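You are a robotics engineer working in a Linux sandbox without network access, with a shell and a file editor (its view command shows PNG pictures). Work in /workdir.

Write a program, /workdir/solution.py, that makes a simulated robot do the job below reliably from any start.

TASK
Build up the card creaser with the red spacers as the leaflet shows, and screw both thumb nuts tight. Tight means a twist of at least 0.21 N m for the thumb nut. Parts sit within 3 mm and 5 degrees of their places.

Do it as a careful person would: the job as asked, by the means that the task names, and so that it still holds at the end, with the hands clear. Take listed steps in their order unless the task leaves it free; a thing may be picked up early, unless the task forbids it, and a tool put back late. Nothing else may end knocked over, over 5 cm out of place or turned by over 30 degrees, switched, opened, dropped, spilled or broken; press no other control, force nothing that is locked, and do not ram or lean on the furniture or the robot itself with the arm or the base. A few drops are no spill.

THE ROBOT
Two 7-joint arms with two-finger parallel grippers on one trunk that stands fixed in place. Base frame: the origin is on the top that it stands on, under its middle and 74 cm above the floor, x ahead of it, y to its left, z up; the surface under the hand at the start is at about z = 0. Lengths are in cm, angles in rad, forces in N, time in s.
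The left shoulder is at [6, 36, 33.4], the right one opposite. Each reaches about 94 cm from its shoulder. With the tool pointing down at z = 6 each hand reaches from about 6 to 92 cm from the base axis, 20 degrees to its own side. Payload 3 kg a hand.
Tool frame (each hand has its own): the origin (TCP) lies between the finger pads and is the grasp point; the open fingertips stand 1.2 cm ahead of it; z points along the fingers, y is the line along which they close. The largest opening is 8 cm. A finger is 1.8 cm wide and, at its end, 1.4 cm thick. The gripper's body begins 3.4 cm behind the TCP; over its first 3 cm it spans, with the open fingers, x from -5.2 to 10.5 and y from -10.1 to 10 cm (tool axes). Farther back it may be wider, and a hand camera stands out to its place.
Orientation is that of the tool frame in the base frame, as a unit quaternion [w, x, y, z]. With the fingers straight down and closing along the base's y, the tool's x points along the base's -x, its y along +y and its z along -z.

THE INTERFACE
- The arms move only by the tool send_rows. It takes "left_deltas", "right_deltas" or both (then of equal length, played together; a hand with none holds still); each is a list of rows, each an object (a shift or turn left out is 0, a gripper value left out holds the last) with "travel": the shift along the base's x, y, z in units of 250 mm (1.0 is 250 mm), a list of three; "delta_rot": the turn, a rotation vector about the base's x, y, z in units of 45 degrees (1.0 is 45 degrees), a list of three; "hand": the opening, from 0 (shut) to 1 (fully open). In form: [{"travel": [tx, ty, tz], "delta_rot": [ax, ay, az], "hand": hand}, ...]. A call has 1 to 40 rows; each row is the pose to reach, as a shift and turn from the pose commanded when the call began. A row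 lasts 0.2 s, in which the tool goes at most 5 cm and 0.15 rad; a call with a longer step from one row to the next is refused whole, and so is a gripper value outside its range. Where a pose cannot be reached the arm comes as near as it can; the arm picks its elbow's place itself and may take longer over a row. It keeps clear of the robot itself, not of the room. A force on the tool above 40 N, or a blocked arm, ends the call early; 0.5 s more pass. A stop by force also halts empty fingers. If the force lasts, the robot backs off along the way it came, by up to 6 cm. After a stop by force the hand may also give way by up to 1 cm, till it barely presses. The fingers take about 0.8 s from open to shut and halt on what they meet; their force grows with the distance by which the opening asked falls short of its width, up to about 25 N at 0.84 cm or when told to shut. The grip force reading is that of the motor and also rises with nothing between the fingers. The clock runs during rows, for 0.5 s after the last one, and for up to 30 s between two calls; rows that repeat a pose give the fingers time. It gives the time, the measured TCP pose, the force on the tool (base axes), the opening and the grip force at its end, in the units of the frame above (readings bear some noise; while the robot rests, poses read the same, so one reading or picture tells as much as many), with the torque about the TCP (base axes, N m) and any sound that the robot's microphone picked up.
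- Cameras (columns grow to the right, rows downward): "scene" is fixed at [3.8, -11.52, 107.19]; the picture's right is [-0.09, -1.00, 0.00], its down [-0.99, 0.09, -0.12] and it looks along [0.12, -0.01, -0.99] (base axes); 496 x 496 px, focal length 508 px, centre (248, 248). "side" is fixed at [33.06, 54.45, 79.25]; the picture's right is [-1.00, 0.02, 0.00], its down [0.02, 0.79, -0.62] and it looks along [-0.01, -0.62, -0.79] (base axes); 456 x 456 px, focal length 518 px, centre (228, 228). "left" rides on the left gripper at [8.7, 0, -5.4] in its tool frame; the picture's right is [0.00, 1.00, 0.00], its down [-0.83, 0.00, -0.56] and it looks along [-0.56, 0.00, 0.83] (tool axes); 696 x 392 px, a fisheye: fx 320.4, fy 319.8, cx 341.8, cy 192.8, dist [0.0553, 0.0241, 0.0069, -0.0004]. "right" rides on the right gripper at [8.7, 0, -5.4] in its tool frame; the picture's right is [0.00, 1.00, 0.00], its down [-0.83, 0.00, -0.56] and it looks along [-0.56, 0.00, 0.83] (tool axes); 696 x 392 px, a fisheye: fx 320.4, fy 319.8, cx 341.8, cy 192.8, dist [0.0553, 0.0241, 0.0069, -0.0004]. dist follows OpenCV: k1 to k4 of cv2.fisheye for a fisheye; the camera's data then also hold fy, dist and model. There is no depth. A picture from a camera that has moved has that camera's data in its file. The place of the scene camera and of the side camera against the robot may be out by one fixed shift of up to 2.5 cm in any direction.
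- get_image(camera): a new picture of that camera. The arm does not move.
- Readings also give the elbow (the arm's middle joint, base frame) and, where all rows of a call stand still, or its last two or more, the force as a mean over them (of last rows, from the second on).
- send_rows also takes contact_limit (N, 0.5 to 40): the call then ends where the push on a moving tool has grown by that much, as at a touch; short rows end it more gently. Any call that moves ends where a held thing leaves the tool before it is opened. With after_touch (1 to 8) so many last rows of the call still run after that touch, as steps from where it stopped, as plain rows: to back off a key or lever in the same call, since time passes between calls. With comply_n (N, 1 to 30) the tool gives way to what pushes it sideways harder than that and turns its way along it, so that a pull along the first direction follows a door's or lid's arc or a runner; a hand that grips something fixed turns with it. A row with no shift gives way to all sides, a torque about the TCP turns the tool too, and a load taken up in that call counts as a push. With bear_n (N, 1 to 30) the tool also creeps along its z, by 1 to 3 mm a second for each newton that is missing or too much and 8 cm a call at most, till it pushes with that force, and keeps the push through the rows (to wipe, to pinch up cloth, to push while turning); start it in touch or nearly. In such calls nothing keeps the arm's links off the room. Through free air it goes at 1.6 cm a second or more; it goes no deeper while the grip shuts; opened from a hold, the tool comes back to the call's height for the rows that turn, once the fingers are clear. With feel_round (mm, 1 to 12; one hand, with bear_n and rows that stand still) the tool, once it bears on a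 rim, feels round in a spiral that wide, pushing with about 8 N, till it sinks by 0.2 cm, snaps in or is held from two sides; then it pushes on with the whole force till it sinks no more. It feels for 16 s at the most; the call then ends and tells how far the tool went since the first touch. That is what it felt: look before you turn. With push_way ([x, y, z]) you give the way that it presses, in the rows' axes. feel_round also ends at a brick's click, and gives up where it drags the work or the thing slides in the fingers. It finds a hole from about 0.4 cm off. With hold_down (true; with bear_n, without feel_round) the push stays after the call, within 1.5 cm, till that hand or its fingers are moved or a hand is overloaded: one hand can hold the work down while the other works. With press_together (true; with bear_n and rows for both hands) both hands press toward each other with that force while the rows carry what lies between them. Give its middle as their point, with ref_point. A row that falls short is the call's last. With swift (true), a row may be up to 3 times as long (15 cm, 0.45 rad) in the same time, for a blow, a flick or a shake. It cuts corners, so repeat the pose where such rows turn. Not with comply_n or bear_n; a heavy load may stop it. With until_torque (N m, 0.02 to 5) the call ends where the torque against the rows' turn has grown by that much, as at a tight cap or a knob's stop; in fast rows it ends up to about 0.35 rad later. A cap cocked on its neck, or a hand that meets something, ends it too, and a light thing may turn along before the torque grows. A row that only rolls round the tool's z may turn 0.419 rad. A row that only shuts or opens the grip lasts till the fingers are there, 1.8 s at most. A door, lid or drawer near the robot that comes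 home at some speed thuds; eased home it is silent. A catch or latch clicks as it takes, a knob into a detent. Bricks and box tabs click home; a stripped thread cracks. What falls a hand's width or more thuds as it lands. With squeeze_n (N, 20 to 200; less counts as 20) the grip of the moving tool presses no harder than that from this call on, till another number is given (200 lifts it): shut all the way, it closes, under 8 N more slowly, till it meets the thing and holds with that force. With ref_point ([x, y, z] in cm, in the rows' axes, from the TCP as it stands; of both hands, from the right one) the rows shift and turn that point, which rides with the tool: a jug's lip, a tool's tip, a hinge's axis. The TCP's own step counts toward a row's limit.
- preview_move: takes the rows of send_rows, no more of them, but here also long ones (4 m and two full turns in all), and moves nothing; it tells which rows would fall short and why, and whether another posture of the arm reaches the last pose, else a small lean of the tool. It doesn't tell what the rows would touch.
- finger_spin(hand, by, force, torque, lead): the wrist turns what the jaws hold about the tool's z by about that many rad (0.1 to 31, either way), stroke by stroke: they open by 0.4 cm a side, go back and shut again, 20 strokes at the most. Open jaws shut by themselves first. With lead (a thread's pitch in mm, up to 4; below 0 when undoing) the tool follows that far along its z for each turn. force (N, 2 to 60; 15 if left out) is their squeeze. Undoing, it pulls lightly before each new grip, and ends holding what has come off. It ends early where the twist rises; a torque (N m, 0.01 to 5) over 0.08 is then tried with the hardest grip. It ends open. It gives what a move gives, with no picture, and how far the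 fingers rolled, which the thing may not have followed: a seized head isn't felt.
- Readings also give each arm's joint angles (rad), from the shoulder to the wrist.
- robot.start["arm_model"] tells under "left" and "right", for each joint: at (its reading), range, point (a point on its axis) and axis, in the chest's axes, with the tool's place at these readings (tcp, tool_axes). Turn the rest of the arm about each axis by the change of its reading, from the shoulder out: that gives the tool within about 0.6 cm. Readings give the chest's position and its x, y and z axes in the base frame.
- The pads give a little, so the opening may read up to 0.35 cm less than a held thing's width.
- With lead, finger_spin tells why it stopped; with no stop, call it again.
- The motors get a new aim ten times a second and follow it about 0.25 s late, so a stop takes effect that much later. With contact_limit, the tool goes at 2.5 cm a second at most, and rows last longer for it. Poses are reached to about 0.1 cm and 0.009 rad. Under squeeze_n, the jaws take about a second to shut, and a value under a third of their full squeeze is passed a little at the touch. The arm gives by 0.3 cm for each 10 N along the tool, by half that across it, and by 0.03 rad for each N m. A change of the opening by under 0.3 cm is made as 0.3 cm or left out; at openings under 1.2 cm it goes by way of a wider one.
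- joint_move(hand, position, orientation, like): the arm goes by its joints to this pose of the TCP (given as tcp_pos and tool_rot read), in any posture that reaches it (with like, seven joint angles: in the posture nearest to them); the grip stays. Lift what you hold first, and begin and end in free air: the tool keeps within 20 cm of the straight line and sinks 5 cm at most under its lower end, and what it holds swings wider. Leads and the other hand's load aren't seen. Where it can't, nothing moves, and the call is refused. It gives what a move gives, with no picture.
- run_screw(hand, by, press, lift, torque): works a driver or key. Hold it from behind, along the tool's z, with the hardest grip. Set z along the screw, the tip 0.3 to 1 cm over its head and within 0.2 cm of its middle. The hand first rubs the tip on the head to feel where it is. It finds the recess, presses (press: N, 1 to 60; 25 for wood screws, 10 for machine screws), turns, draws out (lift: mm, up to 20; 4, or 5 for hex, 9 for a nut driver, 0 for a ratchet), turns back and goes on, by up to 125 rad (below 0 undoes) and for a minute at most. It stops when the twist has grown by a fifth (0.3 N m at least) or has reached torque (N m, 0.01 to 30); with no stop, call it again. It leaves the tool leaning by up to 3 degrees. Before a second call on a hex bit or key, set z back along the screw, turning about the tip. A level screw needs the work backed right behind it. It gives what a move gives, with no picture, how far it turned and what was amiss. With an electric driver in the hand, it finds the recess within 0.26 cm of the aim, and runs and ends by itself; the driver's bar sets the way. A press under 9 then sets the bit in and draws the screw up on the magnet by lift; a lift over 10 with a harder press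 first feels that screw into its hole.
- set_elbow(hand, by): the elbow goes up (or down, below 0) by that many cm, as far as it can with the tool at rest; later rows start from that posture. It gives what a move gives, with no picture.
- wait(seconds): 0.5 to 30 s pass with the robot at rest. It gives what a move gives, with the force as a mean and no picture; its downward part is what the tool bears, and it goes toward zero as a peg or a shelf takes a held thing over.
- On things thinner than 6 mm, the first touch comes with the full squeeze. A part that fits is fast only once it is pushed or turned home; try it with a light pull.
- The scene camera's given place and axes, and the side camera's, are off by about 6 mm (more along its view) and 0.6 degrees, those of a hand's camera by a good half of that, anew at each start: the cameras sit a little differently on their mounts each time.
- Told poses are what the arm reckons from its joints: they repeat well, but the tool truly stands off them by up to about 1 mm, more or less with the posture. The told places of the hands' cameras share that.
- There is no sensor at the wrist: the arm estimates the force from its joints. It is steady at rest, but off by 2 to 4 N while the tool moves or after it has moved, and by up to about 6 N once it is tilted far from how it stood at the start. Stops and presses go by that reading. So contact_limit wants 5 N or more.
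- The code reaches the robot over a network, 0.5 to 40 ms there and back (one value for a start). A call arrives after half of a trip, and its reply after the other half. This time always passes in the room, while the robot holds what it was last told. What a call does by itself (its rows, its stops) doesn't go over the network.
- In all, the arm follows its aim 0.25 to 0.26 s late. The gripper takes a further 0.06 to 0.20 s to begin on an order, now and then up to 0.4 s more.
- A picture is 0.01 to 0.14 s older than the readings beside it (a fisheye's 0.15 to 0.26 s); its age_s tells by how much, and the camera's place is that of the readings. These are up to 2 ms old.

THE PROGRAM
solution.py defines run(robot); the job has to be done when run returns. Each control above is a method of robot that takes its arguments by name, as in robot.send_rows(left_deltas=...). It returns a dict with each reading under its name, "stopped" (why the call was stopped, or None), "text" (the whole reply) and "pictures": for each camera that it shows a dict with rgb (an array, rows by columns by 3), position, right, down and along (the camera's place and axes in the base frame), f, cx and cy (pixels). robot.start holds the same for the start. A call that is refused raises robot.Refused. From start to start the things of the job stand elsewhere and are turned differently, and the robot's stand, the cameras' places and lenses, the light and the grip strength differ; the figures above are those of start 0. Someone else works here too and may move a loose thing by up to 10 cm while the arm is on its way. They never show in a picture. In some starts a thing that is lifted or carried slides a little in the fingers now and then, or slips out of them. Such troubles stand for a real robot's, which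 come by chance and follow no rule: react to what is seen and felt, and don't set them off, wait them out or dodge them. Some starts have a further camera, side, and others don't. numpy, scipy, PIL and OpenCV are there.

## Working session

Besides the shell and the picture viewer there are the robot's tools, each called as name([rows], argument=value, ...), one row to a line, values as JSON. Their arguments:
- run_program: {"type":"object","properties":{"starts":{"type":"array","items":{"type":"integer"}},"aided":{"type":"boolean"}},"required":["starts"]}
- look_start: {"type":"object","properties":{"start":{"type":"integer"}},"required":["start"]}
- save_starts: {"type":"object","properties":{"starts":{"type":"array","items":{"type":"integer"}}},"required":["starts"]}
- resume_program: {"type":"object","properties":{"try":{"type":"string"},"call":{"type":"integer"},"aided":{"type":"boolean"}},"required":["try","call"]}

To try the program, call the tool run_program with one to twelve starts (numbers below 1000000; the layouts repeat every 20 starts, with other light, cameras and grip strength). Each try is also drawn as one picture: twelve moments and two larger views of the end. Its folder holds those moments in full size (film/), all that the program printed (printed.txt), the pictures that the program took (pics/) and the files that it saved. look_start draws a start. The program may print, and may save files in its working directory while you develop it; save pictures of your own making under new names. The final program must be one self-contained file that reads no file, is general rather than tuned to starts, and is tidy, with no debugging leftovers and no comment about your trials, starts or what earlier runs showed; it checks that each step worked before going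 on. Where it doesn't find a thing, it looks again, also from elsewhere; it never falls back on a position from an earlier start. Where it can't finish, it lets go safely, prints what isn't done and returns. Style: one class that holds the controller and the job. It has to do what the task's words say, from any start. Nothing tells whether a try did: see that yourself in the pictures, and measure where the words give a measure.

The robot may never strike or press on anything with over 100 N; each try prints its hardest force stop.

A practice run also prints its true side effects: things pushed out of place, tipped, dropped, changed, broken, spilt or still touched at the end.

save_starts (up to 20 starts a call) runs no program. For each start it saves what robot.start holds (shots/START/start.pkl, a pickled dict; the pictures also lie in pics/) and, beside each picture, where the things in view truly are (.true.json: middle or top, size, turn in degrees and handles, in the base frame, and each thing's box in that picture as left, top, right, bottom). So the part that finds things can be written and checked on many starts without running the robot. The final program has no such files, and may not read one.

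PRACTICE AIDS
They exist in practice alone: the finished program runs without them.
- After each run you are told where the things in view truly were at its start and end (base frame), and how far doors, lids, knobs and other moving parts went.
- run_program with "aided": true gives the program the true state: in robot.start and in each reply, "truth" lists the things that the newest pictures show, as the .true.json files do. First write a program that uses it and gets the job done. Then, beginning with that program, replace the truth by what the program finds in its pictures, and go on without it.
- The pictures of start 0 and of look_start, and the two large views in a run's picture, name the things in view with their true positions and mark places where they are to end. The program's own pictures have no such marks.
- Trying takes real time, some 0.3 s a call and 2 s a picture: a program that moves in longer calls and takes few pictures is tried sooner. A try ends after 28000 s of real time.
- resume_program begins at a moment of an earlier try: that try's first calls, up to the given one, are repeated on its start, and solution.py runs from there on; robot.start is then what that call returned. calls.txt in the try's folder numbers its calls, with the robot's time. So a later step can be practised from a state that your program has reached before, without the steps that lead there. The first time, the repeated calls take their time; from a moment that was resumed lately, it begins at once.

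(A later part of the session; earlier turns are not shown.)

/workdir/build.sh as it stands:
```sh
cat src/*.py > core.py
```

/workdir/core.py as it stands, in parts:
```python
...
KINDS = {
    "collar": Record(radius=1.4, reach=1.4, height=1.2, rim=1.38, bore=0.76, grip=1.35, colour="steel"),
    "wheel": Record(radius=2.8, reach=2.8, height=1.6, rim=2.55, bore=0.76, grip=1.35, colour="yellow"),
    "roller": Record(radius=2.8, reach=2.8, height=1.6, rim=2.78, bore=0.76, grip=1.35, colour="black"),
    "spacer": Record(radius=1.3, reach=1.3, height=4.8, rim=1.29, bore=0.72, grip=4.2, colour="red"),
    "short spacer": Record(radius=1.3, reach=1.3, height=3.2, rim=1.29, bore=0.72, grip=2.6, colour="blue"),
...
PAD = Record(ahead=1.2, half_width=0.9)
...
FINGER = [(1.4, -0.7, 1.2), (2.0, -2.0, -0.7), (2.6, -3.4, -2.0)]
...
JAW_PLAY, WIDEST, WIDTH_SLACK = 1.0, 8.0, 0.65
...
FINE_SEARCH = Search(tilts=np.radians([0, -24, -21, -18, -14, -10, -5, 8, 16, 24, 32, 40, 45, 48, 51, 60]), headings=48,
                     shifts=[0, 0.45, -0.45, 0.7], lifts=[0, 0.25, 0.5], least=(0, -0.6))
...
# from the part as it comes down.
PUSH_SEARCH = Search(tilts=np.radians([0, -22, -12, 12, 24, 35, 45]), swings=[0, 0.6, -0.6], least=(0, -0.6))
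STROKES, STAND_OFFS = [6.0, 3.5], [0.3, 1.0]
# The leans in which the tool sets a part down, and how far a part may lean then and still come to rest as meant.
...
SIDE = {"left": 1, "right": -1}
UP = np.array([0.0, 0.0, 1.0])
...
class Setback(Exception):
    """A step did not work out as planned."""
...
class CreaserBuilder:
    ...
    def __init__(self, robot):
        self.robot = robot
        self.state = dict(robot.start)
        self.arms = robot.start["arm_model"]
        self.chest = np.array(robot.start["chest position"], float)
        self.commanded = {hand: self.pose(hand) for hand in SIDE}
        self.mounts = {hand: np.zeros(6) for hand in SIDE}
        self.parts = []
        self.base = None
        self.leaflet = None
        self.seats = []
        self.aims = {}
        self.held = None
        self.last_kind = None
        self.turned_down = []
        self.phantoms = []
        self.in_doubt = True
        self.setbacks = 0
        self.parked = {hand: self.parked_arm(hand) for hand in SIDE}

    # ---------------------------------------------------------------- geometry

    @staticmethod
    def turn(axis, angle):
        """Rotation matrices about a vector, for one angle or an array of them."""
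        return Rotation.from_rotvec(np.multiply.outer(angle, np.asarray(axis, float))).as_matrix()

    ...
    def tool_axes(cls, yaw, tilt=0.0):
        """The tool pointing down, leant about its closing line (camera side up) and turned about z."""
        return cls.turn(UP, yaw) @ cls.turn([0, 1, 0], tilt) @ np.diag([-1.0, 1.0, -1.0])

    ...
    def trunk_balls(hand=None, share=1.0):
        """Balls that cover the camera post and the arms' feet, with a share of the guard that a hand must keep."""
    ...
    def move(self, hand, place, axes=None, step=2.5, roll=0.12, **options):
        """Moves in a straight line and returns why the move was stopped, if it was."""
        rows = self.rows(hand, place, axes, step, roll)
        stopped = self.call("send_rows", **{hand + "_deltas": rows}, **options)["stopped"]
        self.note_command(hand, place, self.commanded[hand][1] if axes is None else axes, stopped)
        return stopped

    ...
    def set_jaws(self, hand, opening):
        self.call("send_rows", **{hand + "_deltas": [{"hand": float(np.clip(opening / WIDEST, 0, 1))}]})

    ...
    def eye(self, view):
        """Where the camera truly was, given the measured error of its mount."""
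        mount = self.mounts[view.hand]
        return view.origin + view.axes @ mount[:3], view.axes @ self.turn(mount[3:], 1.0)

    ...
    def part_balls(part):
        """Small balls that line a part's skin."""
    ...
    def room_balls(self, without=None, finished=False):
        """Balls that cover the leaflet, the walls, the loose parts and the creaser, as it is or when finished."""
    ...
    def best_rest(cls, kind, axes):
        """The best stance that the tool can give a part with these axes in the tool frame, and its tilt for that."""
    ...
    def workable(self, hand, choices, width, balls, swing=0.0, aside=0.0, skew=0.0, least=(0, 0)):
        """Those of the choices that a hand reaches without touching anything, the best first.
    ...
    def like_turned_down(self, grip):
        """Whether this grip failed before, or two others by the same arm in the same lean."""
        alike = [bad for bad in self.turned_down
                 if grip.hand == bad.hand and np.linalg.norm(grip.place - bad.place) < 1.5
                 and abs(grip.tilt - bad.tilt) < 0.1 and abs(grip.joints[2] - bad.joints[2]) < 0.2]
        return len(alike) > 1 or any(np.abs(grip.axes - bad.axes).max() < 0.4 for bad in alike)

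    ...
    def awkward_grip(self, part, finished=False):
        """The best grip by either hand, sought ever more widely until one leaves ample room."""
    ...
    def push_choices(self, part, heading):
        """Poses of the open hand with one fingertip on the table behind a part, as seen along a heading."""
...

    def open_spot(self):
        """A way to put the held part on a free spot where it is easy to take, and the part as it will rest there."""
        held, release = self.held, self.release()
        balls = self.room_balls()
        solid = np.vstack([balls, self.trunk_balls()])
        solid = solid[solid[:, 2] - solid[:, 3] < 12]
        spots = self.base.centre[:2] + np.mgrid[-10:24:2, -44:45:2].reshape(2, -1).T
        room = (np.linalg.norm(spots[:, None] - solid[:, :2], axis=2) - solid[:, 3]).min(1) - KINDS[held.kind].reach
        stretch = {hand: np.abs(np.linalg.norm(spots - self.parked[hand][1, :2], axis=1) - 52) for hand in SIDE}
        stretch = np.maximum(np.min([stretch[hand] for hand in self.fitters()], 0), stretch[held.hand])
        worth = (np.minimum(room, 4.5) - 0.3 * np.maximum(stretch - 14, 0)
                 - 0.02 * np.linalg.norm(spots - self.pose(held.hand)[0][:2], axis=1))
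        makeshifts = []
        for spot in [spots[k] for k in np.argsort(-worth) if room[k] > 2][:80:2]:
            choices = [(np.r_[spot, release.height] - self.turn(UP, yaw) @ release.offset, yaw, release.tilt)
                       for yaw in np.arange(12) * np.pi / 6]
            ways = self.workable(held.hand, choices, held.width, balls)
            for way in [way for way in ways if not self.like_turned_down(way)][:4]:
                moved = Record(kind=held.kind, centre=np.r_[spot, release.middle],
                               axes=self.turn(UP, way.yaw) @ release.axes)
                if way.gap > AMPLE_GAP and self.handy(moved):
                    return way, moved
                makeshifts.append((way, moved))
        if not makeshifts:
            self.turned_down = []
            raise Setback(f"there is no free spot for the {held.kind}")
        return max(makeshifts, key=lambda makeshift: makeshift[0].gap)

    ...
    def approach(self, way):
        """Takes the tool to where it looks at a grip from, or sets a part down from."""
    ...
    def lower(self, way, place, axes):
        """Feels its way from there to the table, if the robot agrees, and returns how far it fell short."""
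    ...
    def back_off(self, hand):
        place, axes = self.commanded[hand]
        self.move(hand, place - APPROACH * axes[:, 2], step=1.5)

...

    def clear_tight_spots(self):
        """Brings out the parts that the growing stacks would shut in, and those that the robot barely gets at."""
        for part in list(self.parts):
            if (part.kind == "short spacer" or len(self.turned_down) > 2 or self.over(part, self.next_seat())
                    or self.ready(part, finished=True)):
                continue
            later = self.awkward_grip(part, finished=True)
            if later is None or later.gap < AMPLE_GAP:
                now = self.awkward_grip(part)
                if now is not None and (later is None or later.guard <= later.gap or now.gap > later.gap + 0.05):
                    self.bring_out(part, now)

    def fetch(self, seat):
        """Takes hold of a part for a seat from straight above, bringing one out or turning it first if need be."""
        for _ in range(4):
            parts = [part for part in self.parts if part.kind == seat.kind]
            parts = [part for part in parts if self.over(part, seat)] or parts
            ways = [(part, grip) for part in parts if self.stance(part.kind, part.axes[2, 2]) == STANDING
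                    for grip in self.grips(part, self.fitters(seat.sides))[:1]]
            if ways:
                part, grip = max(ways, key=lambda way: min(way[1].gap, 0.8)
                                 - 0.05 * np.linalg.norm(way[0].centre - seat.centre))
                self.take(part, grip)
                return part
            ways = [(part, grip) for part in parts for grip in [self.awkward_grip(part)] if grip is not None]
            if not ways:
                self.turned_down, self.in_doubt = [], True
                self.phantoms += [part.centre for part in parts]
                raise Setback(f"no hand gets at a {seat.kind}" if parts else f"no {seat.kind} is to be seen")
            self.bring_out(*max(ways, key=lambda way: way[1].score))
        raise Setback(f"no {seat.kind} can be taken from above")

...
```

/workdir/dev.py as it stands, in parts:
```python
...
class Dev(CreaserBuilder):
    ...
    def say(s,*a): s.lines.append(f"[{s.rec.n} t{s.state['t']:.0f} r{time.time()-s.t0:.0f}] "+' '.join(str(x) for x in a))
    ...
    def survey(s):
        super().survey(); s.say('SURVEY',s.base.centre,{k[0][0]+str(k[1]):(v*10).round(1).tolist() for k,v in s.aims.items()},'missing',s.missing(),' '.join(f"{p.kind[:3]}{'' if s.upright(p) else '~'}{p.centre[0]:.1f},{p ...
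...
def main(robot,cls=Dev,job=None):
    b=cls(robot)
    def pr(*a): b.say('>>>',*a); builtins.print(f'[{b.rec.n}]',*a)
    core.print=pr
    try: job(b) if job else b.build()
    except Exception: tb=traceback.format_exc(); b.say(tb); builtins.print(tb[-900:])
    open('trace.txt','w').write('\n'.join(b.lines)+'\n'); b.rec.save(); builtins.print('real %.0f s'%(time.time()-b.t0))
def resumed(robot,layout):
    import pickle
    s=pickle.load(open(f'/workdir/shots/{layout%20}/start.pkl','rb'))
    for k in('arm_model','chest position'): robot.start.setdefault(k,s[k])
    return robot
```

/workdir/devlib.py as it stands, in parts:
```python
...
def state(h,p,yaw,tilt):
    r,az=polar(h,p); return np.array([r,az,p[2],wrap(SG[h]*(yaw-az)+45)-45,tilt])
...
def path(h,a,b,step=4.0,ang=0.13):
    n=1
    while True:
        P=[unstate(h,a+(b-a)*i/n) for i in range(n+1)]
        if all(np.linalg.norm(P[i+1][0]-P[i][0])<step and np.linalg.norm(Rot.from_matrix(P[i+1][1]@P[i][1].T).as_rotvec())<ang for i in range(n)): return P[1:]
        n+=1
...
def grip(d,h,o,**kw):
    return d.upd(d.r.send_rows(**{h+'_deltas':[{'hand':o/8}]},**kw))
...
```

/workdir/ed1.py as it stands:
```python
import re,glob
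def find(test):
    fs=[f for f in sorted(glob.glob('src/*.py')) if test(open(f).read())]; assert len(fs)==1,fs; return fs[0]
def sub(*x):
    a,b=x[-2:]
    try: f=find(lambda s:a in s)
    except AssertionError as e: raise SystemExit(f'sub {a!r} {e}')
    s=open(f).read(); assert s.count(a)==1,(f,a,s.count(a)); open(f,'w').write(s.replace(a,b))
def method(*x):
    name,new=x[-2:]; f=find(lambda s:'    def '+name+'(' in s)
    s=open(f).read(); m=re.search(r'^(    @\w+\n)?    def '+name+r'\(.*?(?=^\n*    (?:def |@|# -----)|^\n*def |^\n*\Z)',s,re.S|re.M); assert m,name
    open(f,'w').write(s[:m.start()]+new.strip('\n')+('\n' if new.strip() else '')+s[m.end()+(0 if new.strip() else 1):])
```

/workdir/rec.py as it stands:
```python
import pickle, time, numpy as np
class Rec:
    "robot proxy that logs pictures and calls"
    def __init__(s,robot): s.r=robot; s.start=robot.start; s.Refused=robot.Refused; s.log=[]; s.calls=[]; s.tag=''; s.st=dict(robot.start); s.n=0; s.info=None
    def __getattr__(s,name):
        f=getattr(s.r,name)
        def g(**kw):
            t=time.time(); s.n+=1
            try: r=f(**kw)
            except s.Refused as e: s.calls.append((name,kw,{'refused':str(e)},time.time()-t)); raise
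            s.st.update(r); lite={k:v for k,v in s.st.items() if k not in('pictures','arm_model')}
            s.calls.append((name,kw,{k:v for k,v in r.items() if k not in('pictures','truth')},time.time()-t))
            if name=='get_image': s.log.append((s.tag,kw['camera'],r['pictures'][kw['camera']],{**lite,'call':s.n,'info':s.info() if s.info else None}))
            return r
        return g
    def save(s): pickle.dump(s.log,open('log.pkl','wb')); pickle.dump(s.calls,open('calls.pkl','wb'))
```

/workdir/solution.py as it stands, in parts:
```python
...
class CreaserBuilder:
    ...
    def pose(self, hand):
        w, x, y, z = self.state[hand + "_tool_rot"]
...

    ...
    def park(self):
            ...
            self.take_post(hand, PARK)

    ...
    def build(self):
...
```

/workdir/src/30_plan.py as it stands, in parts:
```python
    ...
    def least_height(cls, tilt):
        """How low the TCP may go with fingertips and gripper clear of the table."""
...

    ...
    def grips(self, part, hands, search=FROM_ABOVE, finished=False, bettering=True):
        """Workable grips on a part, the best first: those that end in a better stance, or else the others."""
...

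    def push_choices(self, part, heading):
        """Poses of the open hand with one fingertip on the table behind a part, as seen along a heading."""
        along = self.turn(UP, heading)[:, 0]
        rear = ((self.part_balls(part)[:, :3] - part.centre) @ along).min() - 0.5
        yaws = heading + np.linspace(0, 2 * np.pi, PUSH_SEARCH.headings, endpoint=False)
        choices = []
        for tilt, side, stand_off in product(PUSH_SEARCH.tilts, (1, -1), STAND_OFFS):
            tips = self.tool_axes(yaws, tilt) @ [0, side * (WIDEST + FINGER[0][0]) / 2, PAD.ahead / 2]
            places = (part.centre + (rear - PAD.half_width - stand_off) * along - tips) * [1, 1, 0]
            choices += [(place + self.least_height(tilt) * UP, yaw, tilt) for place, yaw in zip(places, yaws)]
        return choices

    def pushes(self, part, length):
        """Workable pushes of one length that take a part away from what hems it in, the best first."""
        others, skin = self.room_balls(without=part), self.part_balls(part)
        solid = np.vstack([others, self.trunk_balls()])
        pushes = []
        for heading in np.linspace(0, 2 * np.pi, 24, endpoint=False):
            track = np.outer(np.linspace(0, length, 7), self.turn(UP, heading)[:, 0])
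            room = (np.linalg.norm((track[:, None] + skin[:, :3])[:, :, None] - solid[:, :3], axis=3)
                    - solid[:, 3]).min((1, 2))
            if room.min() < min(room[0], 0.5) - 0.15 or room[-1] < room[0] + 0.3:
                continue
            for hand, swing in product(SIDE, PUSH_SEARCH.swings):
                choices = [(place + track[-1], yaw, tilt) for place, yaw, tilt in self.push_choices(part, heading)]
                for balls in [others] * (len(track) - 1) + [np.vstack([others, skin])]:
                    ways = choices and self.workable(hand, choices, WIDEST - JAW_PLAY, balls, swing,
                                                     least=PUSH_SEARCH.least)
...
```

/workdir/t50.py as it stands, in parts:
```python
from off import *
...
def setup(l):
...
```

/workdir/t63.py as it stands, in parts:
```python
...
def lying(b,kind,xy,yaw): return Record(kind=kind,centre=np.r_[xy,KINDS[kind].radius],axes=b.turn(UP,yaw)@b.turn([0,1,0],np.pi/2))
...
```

```bash
cd /workdir && cat > ed36.py <<'EOF'
from ed1 import *
method('pushes','''
    def best_push(self, part):
        """The best way to push a part away from what hems it in, if there is one."""
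        others, skin = self.room_balls(without=part), self.part_balls(part)
        solid = np.vstack([others, self.trunk_balls()])
        pushes = []
        for length, heading in product(STROKES, np.linspace(0, 2 * np.pi, 24, endpoint=False)):
            track = np.outer(np.linspace(0, length, 7), self.turn(UP, heading)[:, 0])
            gaps = (np.linalg.norm((track[:, None] + skin[:, :3])[:, :, None] - solid[:, :3], axis=3)
                    - solid[:, 3]).min((1, 2))
            room = self.free_room((part.centre + track)[:, :2], others)
            if gaps.min() < min(gaps[0], 0.5) - 0.15 or room[-1] < room[0] + 0.3:
                continue
            ends = [(place + track[-1], yaw, tilt) for place, yaw, tilt in self.push_choices(part, heading)]
            for hand, swing in product(SIDE, PUSH_SEARCH.swings):
                choices = ends
                for balls in [others] * (len(track) - 1) + [np.vstack([others, skin])]:
                    ways = choices and self.workable(hand, choices, WIDEST - JAW_PLAY, balls, swing,
                                                     least=PUSH_SEARCH.least)
                    choices = [(way.place - track[1], way.yaw, way.tilt) for way in ways]
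                for way in ways:
                    way.stroke = track[-1]
                    way.score += 0.5 * min(room[-1], 6) + 0.2 * np.cos(4 * (way.yaw - heading))
                pushes += [way for way in ways if not self.like_turned_down(way)]
        return next(filter(self.granted, sorted(pushes, key=lambda way: -way.score)[:60]), None)
''')
sub('''    def open_spot(self):
''','''    def free_room(self, spots, balls):
        """How far spots on the table are from anything that stands on it or hangs low over it."""
        solid = np.vstack([balls, self.trunk_balls()])
        solid = solid[solid[:, 2] - solid[:, 3] < 12]
        return (np.linalg.norm(spots[:, None] - solid[:, :2], axis=2) - solid[:, 3]).min(1)

    def open_spot(self):
''')
sub('''        solid = np.vstack([balls, self.trunk_balls()])
        solid = solid[solid[:, 2] - solid[:, 3] < 12]
        spots = self.base.centre[:2] + np.mgrid[-10:24:2, -44:45:2].reshape(2, -1).T
        room = (np.linalg.norm(spots[:, None] - solid[:, :2], axis=2) - solid[:, 3]).min(1) - KINDS[held.kind].reach
''','''        spots = self.base.centre[:2] + np.mgrid[-10:24:2, -44:45:2].reshape(2, -1).T
        room = self.free_room(spots, balls) - KINDS[held.kind].reach
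''')
sub('STROKES, STAND_OFFS = [6.0, 3.5], [0.3, 1.0]','STROKES, STAND_OFFS = [3.0, 4.5, 6.0], [0.3, 1.0]')
sub('''    def clear_tight_spots(self):
''','''    def push_out(self, push):
        """Comes down behind a part with one finger of the open hand, and pushes it gently toward the open."""
        self.set_jaws(push.hand, WIDEST)
        self.approach(push)
        blocked = (self.lower(push, push.place, push.axes) > 0.25
                   or self.move(push.hand, push.place + push.stroke, step=0.4, contact_limit=8))
        self.turned_down = self.turned_down + [push] if blocked else []
        self.back_off(push.hand)

    def clear_tight_spots(self):
''')
sub('''                self.turned_down, self.in_doubt = [], True
                self.phantoms += [part.centre for part in parts]
''','''                self.in_doubt = True
                self.phantoms += [part.centre for part in parts]
                push = next(filter(None, map(self.best_push, parts)), None)
                if push is not None:
                    self.push_out(push)
                    raise Setback(f"a {seat.kind} was hemmed in and had to be pushed")
                self.turned_down = []
''')
EOF
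python ed36.py && sh build.sh && cat > t67.py <<'EOF'
from t63 import *
l=int(sys.argv[1]); b=setup(l); rng=np.random.default_rng(int(sys.argv[2])); print(b.base.centre)
def stand(kind,xy): return Record(kind=kind,centre=np.r_[xy,KINDS[kind].height/2],axes=np.eye(3))
cases=[(5,lying(b,'spacer',(7.5,.8),np.radians(27))),(9,lying(b,'collar',(5.5,2.3),np.radians(22))),(9,lying(b,'collar',(5.5,2.3),np.radians(112)))] if sys.argv[2]=='0' else []
tb=b.trunk_balls()
while len(cases)<int(sys.argv[3]):
    kind,n=[('spacer',5),('collar',9),('nut',12),('wheel',6)][rng.integers(4)]
    a=rng.uniform(-1.4,1.4); r=rng.uniform(5,9.5); xy=r*np.array([np.cos(a),np.sin(a)])
    p=lying(b,kind,xy,rng.uniform(0,np.pi)) if (kind=='spacer' or (rng.random()<.4 and kind!='wheel')) else stand(kind,xy)
    s=b.part_balls(p)[:,:3]; g=(np.linalg.norm(s[:,None]-tb[:,:3],axis=2)-tb[:,3]).min()
    if .35<g<1.5: cases.append((n,p))
for n,p in cases:
    for i,s in enumerate(b.seats): s.filled=i<n
    out=f'{p.kind} up{p.axes[2,2]:.0f} {p.centre[:2]}'; t=time.time()
    for k in range(5):
        g=b.awkward_grip(p)
        if g is not None: out+=f' GRIP {g.gap:.2f}'; break
        w=b.best_push(p)
        if w is None: out+=' STUCK'; break
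        L=np.linalg.norm(w.stroke); p=Record(kind=p.kind,centre=p.centre+w.stroke*(1-.6/L),axes=p.axes)
        out+=f' -{w.hand[0]}{np.degrees(w.tilt):.0f} g{w.gap:.1f}-> {p.centre[:2]}'
    print(out,'%.0fs'%(time.time()-t),flush=True)
EOF
export OMP_NUM_THREADS=1; (timeout 560 python t67.py 0 0 16 > t67a.txt 2>&1 &) ; timeout 560 python t67.py 5 1 16 > t67b.txt 2>&1; sleep 5; cat t67a.txt t67b.txt
```

```text
[23.46 -2.97  0.7 ]
spacer up0 [7.5 0.8] -r24 g1.7-> [ 6.49 -2.97] GRIP 0.07 22s
collar up0 [5.5 2.3] -r45 g0.9-> [ 7.45 -1.08] -l24 g0.2-> [8.07 1.24] -r-22 g1.1-> [ 8.69 -1.08] -r12 g0.3-> [ 8.07 -3.4 ] -l24 g0.2-> [ 9.08 -7.16] 125s
collar up0 [5.5 2.3] -l45 g0.2-> [2.8  6.98] -r45 g2.0-> [0.04 9.73] GRIP -0.81 52s
wheel up1 [3.91 6.32] GRIP 0.41 0s
spacer up0 [7.12 3.11] -l24 g0.9-> [5.42 4.81] GRIP 0.06 32s
nut up1 [2.3 6.2] GRIP 0.12 1s
wheel up1 [ 6.74 -3.67] GRIP -0.05 1s
[23.46 -3.02  0.7 ]
nut up1 [ 5.97 -3.47] GRIP -0.03 4s
collar up1 [6.45 0.69] -r35 g2.0-> [ 5.83 -1.63] STUCK 35s
collar up1 [ 4.17 -4.56] GRIP 0.02 1s
wheel up1 [5.54 5.43] GRIP 0.11 0s
spacer up0 [4.22 6.4 ] GRIP 0.66 0s
wheel up1 [7.56 3.27] GRIP -0.18 1s
wheel up1 [ 5.5  -5.64] GRIP 0.10 0s
collar up1 [ 6.04 -2.2 ] GRIP -0.11 1s
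spacer up0 [ 4.22 -5.31] GRIP -0.13 0s
spacer up0 [6.03 5.47] GRIP 0.11 0s
nut up0 [ 6.59 -0.96] STUCK 15s
collar up0 [ 5.27 -3.65] STUCK 18s
nut up1 [ 5.77 -1.79] STUCK 15s
nut up1 [1.95 5.57] GRIP -0.20 2s
collar up0 [4.31 4.36] -r45 g0.5-> [1.61 9.04] -r45 g0.9-> [-0.47 10.24] -l-22 g1.1-> [-2.79 10.86] GRIP -0.06 113s
wheel up1 [7.43 1.05] -l24 g1.4-> [6.81 3.37] -r35 g0.8-> [ 9.51 -1.3 ] GRIP -0.23 47s
```

```bash
cd /workdir && for d in runs/*_start*; do s=${d##*start}; if [ $((s%20)) = 16 ]; then echo "$d: $(grep -c slipped $d/printed.txt) slips; $(tail -1 $d/printed.txt | cut -c1-90) | $(grep -E 'Not done|is built' $d/printed.txt | cut -c1-60)"; fi; done; echo; for l in $(seq 0 19); do n=0; k=0; for d in runs/*_start*; do s=${d##*start}; if [ $((s%20)) = $l ] && grep -q -E 'Not done|is built' $d/printed.txt; then n=$((n+1)); grep -q slipped $d/printed.txt && k=$((k+1)); fi; done; echo -n "L$l:$k/$n "; done; echo; sed -n 205,240p runs/059_start216/calls.txt | tr '\n' ';'
```

```text
runs/018_start16: 0 slips; real 543 s | [323] Not done: wheel, roller, spacer, spacer, wheel, roller
runs/020_start16: 0 slips; real 1269 s | [800] Not done: nut
runs/026_start16: 6 slips; real 3120 s | [1647] Not done: wheel, roller, collar, collar, bridge, nut,
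runs/041_start156: 0 slips; real 930 s | [621] The creaser is built and both nuts are tight.
runs/045_start156: 0 slips; real 632 s | 
runs/046_start156: 0 slips; real 872 s | [558] The creaser is built and both nuts are tight.
runs/047_start196: 3 slips; Not done: collar, bridge, nut, nut | Not done: collar, bridge, nut, nut
runs/059_start216: 1 slips; Not done: spacer, wheel, roller, collar, collar, bridge, nut, nut | Not done: spacer, wheel, roller, collar, collar, bridge, nut

L0:1/10 L1:3/6 L2:1/7 L3:4/7 L4:2/4 L5:3/5 L6:3/9 L7:6/9 L8:5/7 L9:3/6 L10:1/5 L11:1/8 L12:2/5 L13:8/10 L14:3/9 L15:2/7 L16:3/7 L17:4/9 L18:1/5 L19:1/5 
205 277.6 s wait;206 277.6 s get_image;207 278.4 s joint_move;208 287.0 s send_rows;209 287.9 s send_rows;210 289.6 s send_rows;211 290.4 s joint_move;212 291.5 s wait;213 291.5 s get_image;214 294.3 s joint_move;215 295.4 s wait;216 295.4 s get_image;217 296.7 s send_rows;218 298.6 s joint_move;219 300.5 s joint_move;220 303.2 s joint_move;221 305.0 s joint_move;222 306.0 s wait;223 306.1 s get_image;224 306.2 s preview_move;225 311.1 s send_rows;226 312.1 s wait;227 312.1 s get_image;228 313.0 s send_rows;229 314.1 s wait;230 314.1 s get_image;231 315.6 s send_rows;232 316.6 s wait;233 316.6 s get_image;234 318.6 s joint_move;235 320.2 s joint_move;236 321.8 s joint_move;237 323.4 s joint_move;238 325.6 s joint_move;239 326.7 s send_rows;240 328.3 s joint_move;grep: runs/002_start5/printed.txt: No such file or directory
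grep: runs/016_start6/printed.txt: No such file or directory
grep: runs/033_start17/printed.txt: No such file or directory
```

View /workdir/runs/059_start216/film.png

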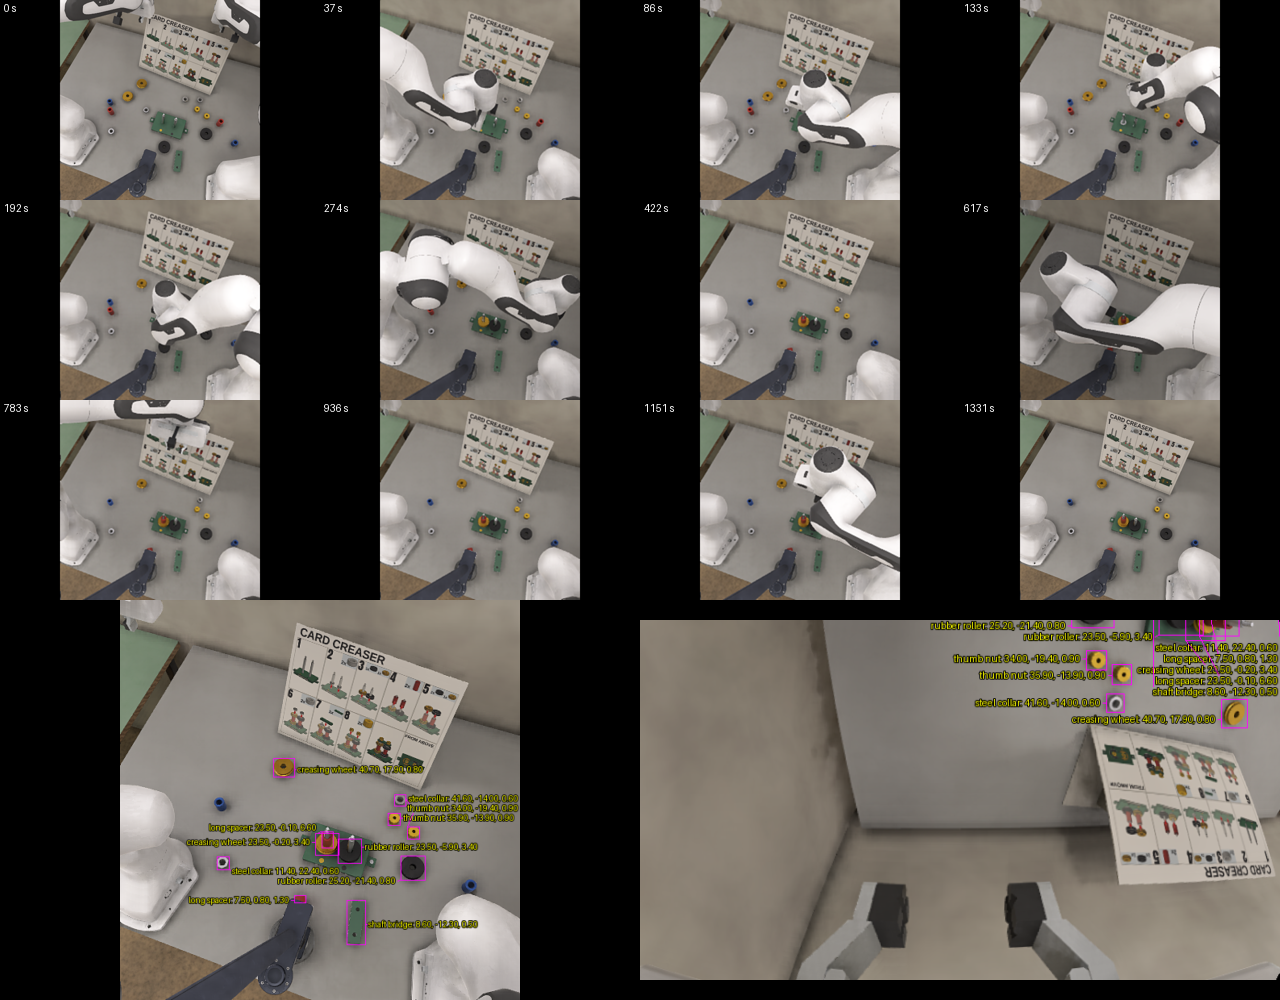

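```bash
cd /workdir && cat > ed37.py <<'EOF'
from ed1 import *
method('push_choices','''
    def push_choices(self, part, heading):
        """Poses of the open hand with one fingertip on the table behind a part, as seen along a heading."""
        along, across, _ = self.turn(UP, heading).T
        rear = ((self.part_balls(part)[:, :3] - part.centre) @ along).min() - 0.5 - PAD.half_width
        yaws = heading + np.linspace(0, 2 * np.pi, PUSH_SEARCH.headings, endpoint=False)
        choices = []
        for tilt, side, shift, stand_off in product(PUSH_SEARCH.tilts, (1, -1), PUSH_SEARCH.shifts, STAND_OFFS):
            tips = self.tool_axes(yaws, tilt) @ [0, side * (WIDEST + FINGER[0][0]) / 2, PAD.ahead / 2]
            places = (part.centre + (rear - stand_off) * along + shift * across - tips) * [1, 1, 0]
            choices += [(place + self.least_height(tilt) * UP, yaw, tilt) for place, yaw in zip(places, yaws)]
        return choices

    def pushes(self, part, track, others):
        """Workable ways to push a part along a track, found by following them back from its end to its start."""
        heading, pushes = self.heading(track[-1]), []
        ends = [(place + track[-1], yaw, tilt) for place, yaw, tilt in self.push_choices(part, heading)]
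        for hand, swing in product(SIDE, PUSH_SEARCH.swings):
            choices = ends
            for balls in [others] * (len(track) - 1) + [np.vstack([others, self.part_balls(part)])]:
                ways = choices and self.workable(hand, choices, WIDEST - JAW_PLAY, balls, swing, 0, 0, PUSH_SEARCH.least)
                choices = [(way.place - track[1], way.yaw, way.tilt) for way in ways]
            pushes += [way for way in ways if not self.like_turned_down(way)]
        for push in pushes:
            push.stroke, push.score = track[-1], push.score + 0.5 * np.cos(4 * (push.yaw - heading))
        return pushes
''')
method('best_push','''
    def best_push(self, part):
        """The push that takes a part away from what hems it in, to where it is easiest to take, if there is one."""
        others, skin = self.room_balls(without=part), self.part_balls(part)[:, :3]
        solid = np.vstack([others, self.trunk_balls()])
        ranked = []
        for length, heading in product(STROKES, np.linspace(0, 2 * np.pi, 24, endpoint=False)):
            track = np.outer(np.linspace(0, length, 7), self.turn(UP, heading)[:, 0])
            gaps = [(np.linalg.norm(skin[:, None] + step - solid[:, :3], axis=2) - solid[:, 3]).min() for step in track]
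            room = self.free_room((part.centre + track)[:, :2], others)
            if min(gaps) < min(gaps[0], 0.5) - 0.15 or room[-1] < room[0] + 0.3:
                continue
            pushes = self.pushes(part, track, others)
            if pushes:
                moved = Record(kind=part.kind, centre=part.centre + track[-2], axes=part.axes)
                ease = max((grip.gap for grip in self.grips(moved, SIDE, FINE_SEARCH, without=part)), default=-0.5)
                ranked += [(3 * min(ease, 0.8) + min(room[-1], 6) + 0.5 * push.score, push) for push in pushes]
        ranked.sort(key=lambda pair: -pair[0])
        return next(filter(self.granted, [push for _, push in ranked[:60]]), None)
''')
sub('swings=[0, 0.6, -0.6], least=(0, -0.6))','shifts=[0, 0.6, -0.6],\n                     swings=[0, 0.6, -0.6], least=(0, -0.6))')
EOF
python ed37.py && sed -i 's/self.grips(moved, SIDE, FINE_SEARCH, without=part)/self.grips(moved, SIDE, FINE_SEARCH)/' src/30_plan.py && sh build.sh && export OMP_NUM_THREADS=1; (timeout 1700 python t67.py 0 0 12 > t67a.txt 2>&1 &) ; (timeout 1700 python t67.py 5 1 16 > t67b.txt 2>&1 &); sleep 570; cat t67a.txt t67b.txt
```

```text
[23.46 -2.97  0.7 ]
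spacer up0 [7.5 0.8] -r35 g0.1-> [10.26 -1.96] GRIP 0.88 74s
collar up0 [5.5 2.3] -r45 g0.7-> [ 8.26 -0.46] -r24 g1.0-> [ 8.26 -2.86] -l-22 g0.1-> [12.02 -1.85] -r-12 g1.3-> [12.02 -4.25] -l-12 g0.6-> [10.07 -7.63] 247s
collar up0 [5.5 2.3] -r35 g0.2-> [4.1  7.52] GRIP -0.16 52s
wheel up1 [3.91 6.32] GRIP 0.41 0s
spacer up0 [7.12 3.11] -l35 g0.9-> [3.3  6.93] GRIP 1.67 94s
nut up1 [2.3 6.2] GRIP 0.12 1s
wheel up1 [ 6.74 -3.67] GRIP -0.05 1s
spacer up0 [6.18 1.41] -r45 g0.4-> [ 8.94 -1.34] GRIP -0.12 43s
collar up1 [ 6.91 -0.  ] -r35 g1.8-> [ 6.91 -2.4 ] GRIP 0.16 27s
wheel up1 [ 7.38 -0.05] -r35 g0.9-> [ 7.38 -3.95] GRIP -0.06 27s
wheel up1 [ 8.07 -1.97] -r24 g1.5-> [ 7.45 -4.28] GRIP 0.00 35s
wheel up1 [ 3.92 -7.3 ] GRIP 1.09 1s
wheel up1 [4.87 5.74] GRIP 0.15 0s
spacer up0 [5.67 2.58] -r45 g0.5-> [ 8.37 -2.09] -l-22 g1.7-> [9.38 1.67] GRIP -0.20 63s
collar up1 [ 6.55 -2.27] GRIP -0.09 2s
wheel up1 [3.09 7.77] GRIP 0.80 1s
[23.46 -3.02  0.7 ]
nut up1 [ 5.97 -3.47] GRIP -0.03 5s
collar up1 [6.45 0.69] -r45 g1.2-> [ 7.65 -1.39] GRIP -0.15 76s
collar up1 [ 4.17 -4.56] GRIP 0.02 2s
wheel up1 [5.54 5.43] GRIP 0.11 0s
spacer up0 [4.22 6.4 ] GRIP 0.66 0s
wheel up1 [7.56 3.27] GRIP -0.18 1s
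wheel up1 [ 5.5  -5.64] GRIP 0.10 0s
collar up1 [ 6.04 -2.2 ] GRIP -0.11 2s
spacer up0 [ 4.22 -5.31] GRIP -0.13 1s
spacer up0 [6.03 5.47] GRIP 0.11 0s
nut up0 [ 6.59 -0.96] -l24 g0.2-> [5.58 2.81] -r35 g0.2-> [3.63 6.19] GRIP 0.22 119s
```

```bash
cd /workdir && grep -n "shape.height < shape.radius" ed*.py | cut -c1-220; cat t67b.txt | tail -6
```

```text
ed24.py:62:sub('''        if not bettering and shape.height < shape.radius:
ed24.py:63:            return []''','''        if (not bettering and shape.height < shape.radius) or (any(search.skews) and part.kind != "bridge"):
ed30.py:2:sub('for quarter, tilt in product(range(0, 4, 2 if shape.height < shape.radius else 1), tilts):','for quarter, tilt in product(range(0, 4, 2 if part.kind == "bridge" else 1), tilts):')
ed30.py:4:        if (not bettering and shape.height < shape.radius) or (any(search.skews) and part.kind != "bridge"):
ed31.py:2:sub('for quarter, tilt in product(range(0, 4, 2 if part.kind == "bridge" else 1), tilts):','for quarter, tilt in product(range(0, 4, 2 if shape.height < shape.radius else 1), tilts):')
ed31.py:7:        if (not bettering and shape.height < shape.radius) or (any(search.skews) and part.kind != "bridge"):
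ed8.py:50:        for quarter, tilt in product(range(0, 4, 2 if shape.height < shape.radius else 1), tilts):
ed9.py:5:        if not bettering and shape.height < shape.radius:
wheel up1 [7.56 3.27] GRIP -0.18 1s
wheel up1 [ 5.5  -5.64] GRIP 0.10 0s
collar up1 [ 6.04 -2.2 ] GRIP -0.11 2s
spacer up0 [ 4.22 -5.31] GRIP -0.13 1s
spacer up0 [6.03 5.47] GRIP 0.11 0s
nut up0 [ 6.59 -0.96] -l24 g0.2-> [5.58 2.81] -r35 g0.2-> [3.63 6.19] GRIP 0.22 119s
```

```bash
cd /workdir && cat ed30.py; echo ------; cat ed31.py; echo -----; cat ed9.py | head -30; ls -la --time-style=full-iso ed30.py ed31.py ed32.py ed9.py ed8.py; ls -la --time-style=full-iso runs | grep -E "04[5-8]_start(156|196|204|177)"; ls t6*.py t5*.py
```

```text
from ed1 import *
sub('for quarter, tilt in product(range(0, 4, 2 if shape.height < shape.radius else 1), tilts):','for quarter, tilt in product(range(0, 4, 2 if part.kind == "bridge" else 1), tilts):')
sub('''        stance, shape = self.stance(part.kind, part.axes[2, 2]), KINDS[part.kind]
        if (not bettering and shape.height < shape.radius) or (any(search.skews) and part.kind != "bridge"):
            return []
''','''        stance = self.stance(part.kind, part.axes[2, 2])
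        if any(search.skews) and part.kind != "bridge":
            return []
''')
------
from ed1 import *
sub('for quarter, tilt in product(range(0, 4, 2 if part.kind == "bridge" else 1), tilts):','for quarter, tilt in product(range(0, 4, 2 if shape.height < shape.radius else 1), tilts):')
sub('''        stance = self.stance(part.kind, part.axes[2, 2])
        if any(search.skews) and part.kind != "bridge":
            return []
''','''        stance, shape = self.stance(part.kind, part.axes[2, 2]), KINDS[part.kind]
        if (not bettering and shape.height < shape.radius) or (any(search.skews) and part.kind != "bridge"):
            return []
''')
-----
from ed1 import *
sub('''        stance = self.stance(part.kind, part.axes[2, 2])
        by_width = {}
''','''        stance, shape = self.stance(part.kind, part.axes[2, 2]), KINDS[part.kind]
        if not bettering and shape.height < shape.radius:
            return []
        by_width = {}
''')
sub('''                for part in fits:
                    part.merit = np.mean(sorted([0, 0] + [self.merit(view, part) for view in seeing])[-2:])
                found.append(max(fits, key=lambda part: part.merit))
''','''                for part in fits:
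                    merits = sorted([0] * 4 + [self.merit(view, part) for view in seeing])
                    part.merit = np.mean(merits[-2:])
                    part.rank = np.mean(merits[-4:] + merits[-2:]) - PROPPED_DOUBT * propped
                found.append(max(fits, key=lambda part: part.rank))
''')
sub('''key=lambda part: -part.merit):''','''key=lambda part: -part.rank):''')
sub('''LEAST_MERIT = 0.6
''','''LEAST_MERIT = 0.6
PROPPED_DOUBT = 0.03
''')
-rw-r--r-- 1 agent agent   570 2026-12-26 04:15:02.781149500 +0000 ed30.py
-rw-r--r-- 1 agent agent   570 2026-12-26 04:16:30.464593176 +0000 ed31.py
-rw-r--r-- 1 agent agent  2234 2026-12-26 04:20:02.548180260 +0000 ed32.py
-rw-r--r-- 1 agent agent 16212 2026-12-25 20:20:05.031949534 +0000 ed8.py
-rw-r--r-- 1 agent agent  1024 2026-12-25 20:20:33.946413777 +0000 ed9.py
drwxr-xr-x   4 agent agent  4096 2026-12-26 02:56:24.480952512 +0000 045_start156
drwxr-xr-x   4 agent agent  4096 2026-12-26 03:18:59.969009684 +0000 046_start156
drwxr-xr-x   4 agent agent  4096 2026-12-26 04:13:27.213147491 +0000 047_start196
drwxr-xr-x   4 agent agent  4096 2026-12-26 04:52:45.877246975 +0000 048_start204
t5.py
t50.py
t51.py
t52.py
t53.py
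t54.py
t55.py
t56.py
t57.py
t58.py
t59.py
t6.py
t60.py
t61.py
t62.py
t63.py
t64.py
t65.py
t66.py
t67.py
```

```bash
cd /workdir && pkill -f t67.py; cp -r src src_tmp && python ed30.py && sh build.sh && cat > t68.py <<'EOF'
from t63 import *
b=setup(0)
for i,s in enumerate(b.seats): s.filled=i<9
for kind in ('collar',):
  for xy in [(8.26,-.46),(8.26,-2.86),(7.4,-1.1),(12,-1.85),(10,0),(6.6,-1),(5.3,-3.65),(4.3,4.4),(7,3)]:
    row=''
    for a in (0,22,45,68,90,112,135,158):
        p=lying(b,kind,xy,np.radians(a)); g=b.awkward_grip(p)
        row+='   none ' if g is None else ' %5.2f%s%s'%(g.gap,'B' if b.best_rest(kind,g.axes.T@p.axes)[0]==0 else 'n','e' if g.width<2 else ' ')
    print(kind,xy,row,flush=True)
EOF
export OMP_NUM_THREADS=1; time python t68.py; cp src_tmp/*.py src/; rm -r src_tmp; sh build.sh
```

```text
collar (8.26, -0.46)    none    none    none    none    none    none    none    none 
collar (8.26, -2.86)  -0.09n   0.01n    none  -0.25ne  0.06ne  0.34ne   none    none 
collar (7.4, -1.1)    none    none    none    none    none   0.04ne   none    none 
collar (12, -1.85)    none   0.34n  -0.06ne   none    none   0.34ne -0.06n    none 
collar (10, 0)    none    none    none    none    none    none    none    none 
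collar (6.6, -1)    none    none    none    none    none    none    none    none 
collar (5.3, -3.65)    none    none    none    none    none    none    none    none 
collar (4.3, 4.4)    none    none    none    none    none    none  -0.09ne   none 
collar (7, 3)   0.05B    none    none    none   0.85ne -0.09ne   none    none 
real	0m19.634s
user	0m19.526s
sys	0m0.088s
```

```bash
cd /workdir && python ed30.py && cat > ed38.py <<'EOF'
from ed1 import *
sub('''                moved = Record(kind=part.kind, centre=part.centre + track[-2], axes=part.axes)
                ease = max((grip.gap for grip in self.grips(moved, SIDE, FINE_SEARCH)), default=-0.5)
                ranked += [(3 * min(ease, 0.8) + min(room[-1], 6) + 0.5 * push.score, push) for push in pushes]
''','''                worth = 3 * min(self.ease(part, track[-2]), 0.8) + min(room[-1], 6)
                ranked += [(worth + 0.5 * push.score, push) for push in pushes]
''')
sub('''    def best_push(self, part):
''','''    def ease(self, part, shift):
        """The most room that a grip would have to spare if a part were shifted."""
        centre, part.centre = part.centre, part.centre + shift
        grips = [grip for better in (True, False) for grip in self.grips(part, SIDE, FINE_SEARCH, bettering=better)]
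        part.centre = centre
        return max((grip.gap for grip in grips), default=-0.5)

    def best_push(self, part):
''')
EOF
python ed38.py && sh build.sh && awk 'length>120' core.py; python -m pyflakes core.py; grep -v -E "wait|get_image" runs/047_start196/calls.txt | awk '$4!="joint_move"' | tr '\n' ';' | sed 's/send_rows/sr/g; s/preview_move/pv/g; s/ s / /g' | cut -c1-3000; wc -l runs/047_start196/calls.txt
```

```text
                ways = choices and self.workable(hand, choices, WIDEST - JAW_PLAY, balls, swing, 0, 0, PUSH_SEARCH.least)
70 92.1 pv;71 92.6 pv;72 94.7 sr;77 99.8 pv;78 103.9 sr;81 106.1 sr;84 108.7 sr;90 121.4 sr;91 122.3 sr;92 124.0 sr;99 130.7 sr;103 135.6 pv;104 139.7 sr;107 141.7 sr;110 144.2 sr;111 145.3 sr;136 209.9 pv;137 210.4 pv;138 211.5 sr;143 215.9 pv;144 220.0 sr;147 222.2 sr;150 224.8 sr;156 237.8 sr;157 238.8 sr;158 240.5 sr;165 247.6 sr;170 252.2 pv;171 256.3 sr;174 259.0 sr;177 261.6 sr;184 275.6 sr;185 276.7 sr;186 278.4 sr;193 285.1 sr;199 293.7 pv;200 297.8 sr;203 300.3 sr;206 302.9 sr;213 319.0 sr;214 319.9 sr;215 321.6 sr;222 328.6 sr;229 338.2 pv;230 343.1 sr;233 345.3 sr;236 347.9 sr;242 361.5 sr;243 362.4 sr;244 364.1 sr;251 371.2 sr;258 380.2 pv;259 384.3 sr;262 386.5 sr;265 389.1 sr;269 391.5 pv;270 395.6 sr;271 396.6 sr;272 398.1 sr;275 400.2 sr;281 405.5 pv;282 409.7 sr;285 411.6 sr;288 414.2 sr;295 428.2 sr;296 429.1 sr;297 430.8 sr;304 437.8 sr;311 445.9 pv;312 450.1 sr;315 452.8 sr;318 455.3 sr;320 458.3 sr;344 512.2 pv;345 513.4 sr;350 517.7 pv;351 521.8 sr;354 524.5 sr;357 527.1 sr;364 541.7 sr;365 542.6 sr;366 544.4 sr;373 551.0 sr;378 555.7 pv;379 559.9 sr;382 562.4 sr;385 564.9 sr;391 577.8 sr;392 578.7 sr;393 580.4 sr;400 587.5 sr;407 595.6 pv;408 599.7 sr;411 601.9 sr;414 604.5 sr;420 615.8 sr;421 616.8 sr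;422 618.3 sr;429 624.9 sr;434 628.7 pv;435 632.8 sr;438 634.8 sr;441 637.4 sr;445 641.0 pv;446 645.1 sr;447 646.5 sr;448 648.0 sr;451 650.1 sr;455 654.2 pv;456 658.4 sr;459 660.6 sr;462 663.1 sr;464 665.7 sr;510 791.8 pv;556 923.9 pv;600 1046.2 pv;646 1178.0 pv;691 1305.8 pv;736 1433.2 pv;780 1556.2 pv;825 1683.2 pv;871 1815.8 pv;915 1937.9 pv;960 2065.8 pv;
961 runs/047_start196/calls.txt
python3.13: No module named pyflakes
```

```bash
cd /workdir && python - <<'EOF'
from ed1 import *
sub('''                ways = choices and self.workable(hand, choices, WIDEST - JAW_PLAY, balls, swing, 0, 0, PUSH_SEARCH.least)
''','''                ways = choices and self.workable(hand, choices, width, balls, swing, least=PUSH_SEARCH.least)
''')
sub('''        heading, pushes = self.heading(track[-1]), []
''','''        heading, width, pushes = self.heading(track[-1]), WIDEST - JAW_PLAY, []
''')
EOF
sh build.sh; cat > respush.py <<'EOF'
import sys; sys.path.insert(0,'/workdir')
import dev
from dev import *
class D(Dev):
    def push_out(s,w):
        s.say('PUSH',w.hand,w.place,np.degrees([w.yaw,w.tilt]).round(),w.stroke,'gap %.2f guard %.2f'%(w.gap,w.guard)); super().push_out(w); s.say('  pushed',s.pose(w.hand)[0])
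def job(b):
    n=5 if b.state['t']<500 else 9
    for h in SIDE:
        p=b.pose(h)[0]
        if p[2]<34: b.move(h,np.r_[p[:2],34])
    b.park(); b.survey()
    for s in b.seats[:n]: s.filled=True
    b.last_kind=b.seats[n].kind
    b.build()
def run(robot): dev.main(dev.resumed(robot,16),D,job)
EOF
cp respush.py solution.py
```

```text
(no output)
```

resume_program(try="059_start216", call=239)

```text
start 216: the program ran to its end; ended at 1655 s after 606 calls; force stops 0; side effects: none; picture: runs/060_start216/film.png
truly, at the start (base frame, cm): steel collar middle [11.4, 22.4, 0.6], turned -65.0 degrees; creasing wheel middle [40.7, 17.9, 0.8], turned -73.0 degrees; long spacer middle [20.4, 26.4, 2.4], turned -163.0 degrees; creasing wheel middle [31.3, 22.0, 0.8], turned -84.0 degrees; steel collar middle [41.6, -14.0, 0.6], turned 32.0 degrees; steel collar middle [39.4, -6.7, 0.6], turned -105.0 degrees; rubber roller middle [25.2, -21.4, 0.8], turned -138.0 degrees; long spacer middle [32.3, -26.1, 2.4], turned 89.0 degrees; rubber roller middle [12.6, -4.3, 0.8], turned -56.0 degrees; steel collar middle [27.2, 10.3, 0.6], turned 153.0 degrees; shaft bridge middle [8.6, -12.3, 0.5], turned 10.0 degrees; thumb nut middle [35.9, -13.9, 0.9], turned 34.0 degrees; thumb nut middle [34.0, -19.4, 0.9], turned 98.0 degrees; creaser leaflet middle [57.9, 1.6, 13.3], turned -96.0 degrees; short spacer middle [25.0, 29.0, 1.6], turned -90.0 degrees
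truly, at the end (base frame, cm): steel collar middle [23.5, -5.8, 11.2], turned -16.0 degrees; creasing wheel middle [23.5, -0.1, 9.8], turned -118.0 degrees; long spacer middle [23.5, -5.9, 6.6], turned -75.0 degrees; creasing wheel middle [23.5, -0.2, 3.4], turned -99.0 degrees; steel collar middle [23.5, -0.2, 11.2], turned 107.0 degrees; steel collar middle [23.5, -5.9, 2.0], turned -45.0 degrees; rubber roller middle [23.5, -5.9, 9.8], turned -123.0 degrees; long spacer middle [23.5, -0.1, 6.6], turned 105.0 degrees; rubber roller middle [23.5, -5.9, 3.4], turned 19.0 degrees; steel collar middle [23.5, -0.2, 2.0], turned 136.0 degrees; shaft bridge middle [23.6, -3.0, 12.4], turned -90.0 degrees; thumb nut middle [23.5, -0.1, 13.8], turned -62.0 degrees; thumb nut middle [23.5, -5.8, 13.8], turned 15.0 degrees
[125] Setback: a spacer was hemmed in and had to be pushed.
[162] Setback: a spacer was hemmed in and had to be pushed.
[220] Setback: a spacer was hemmed in and had to be pushed.
[606] The creaser is built and both nuts are tight.
real 1182 s
```

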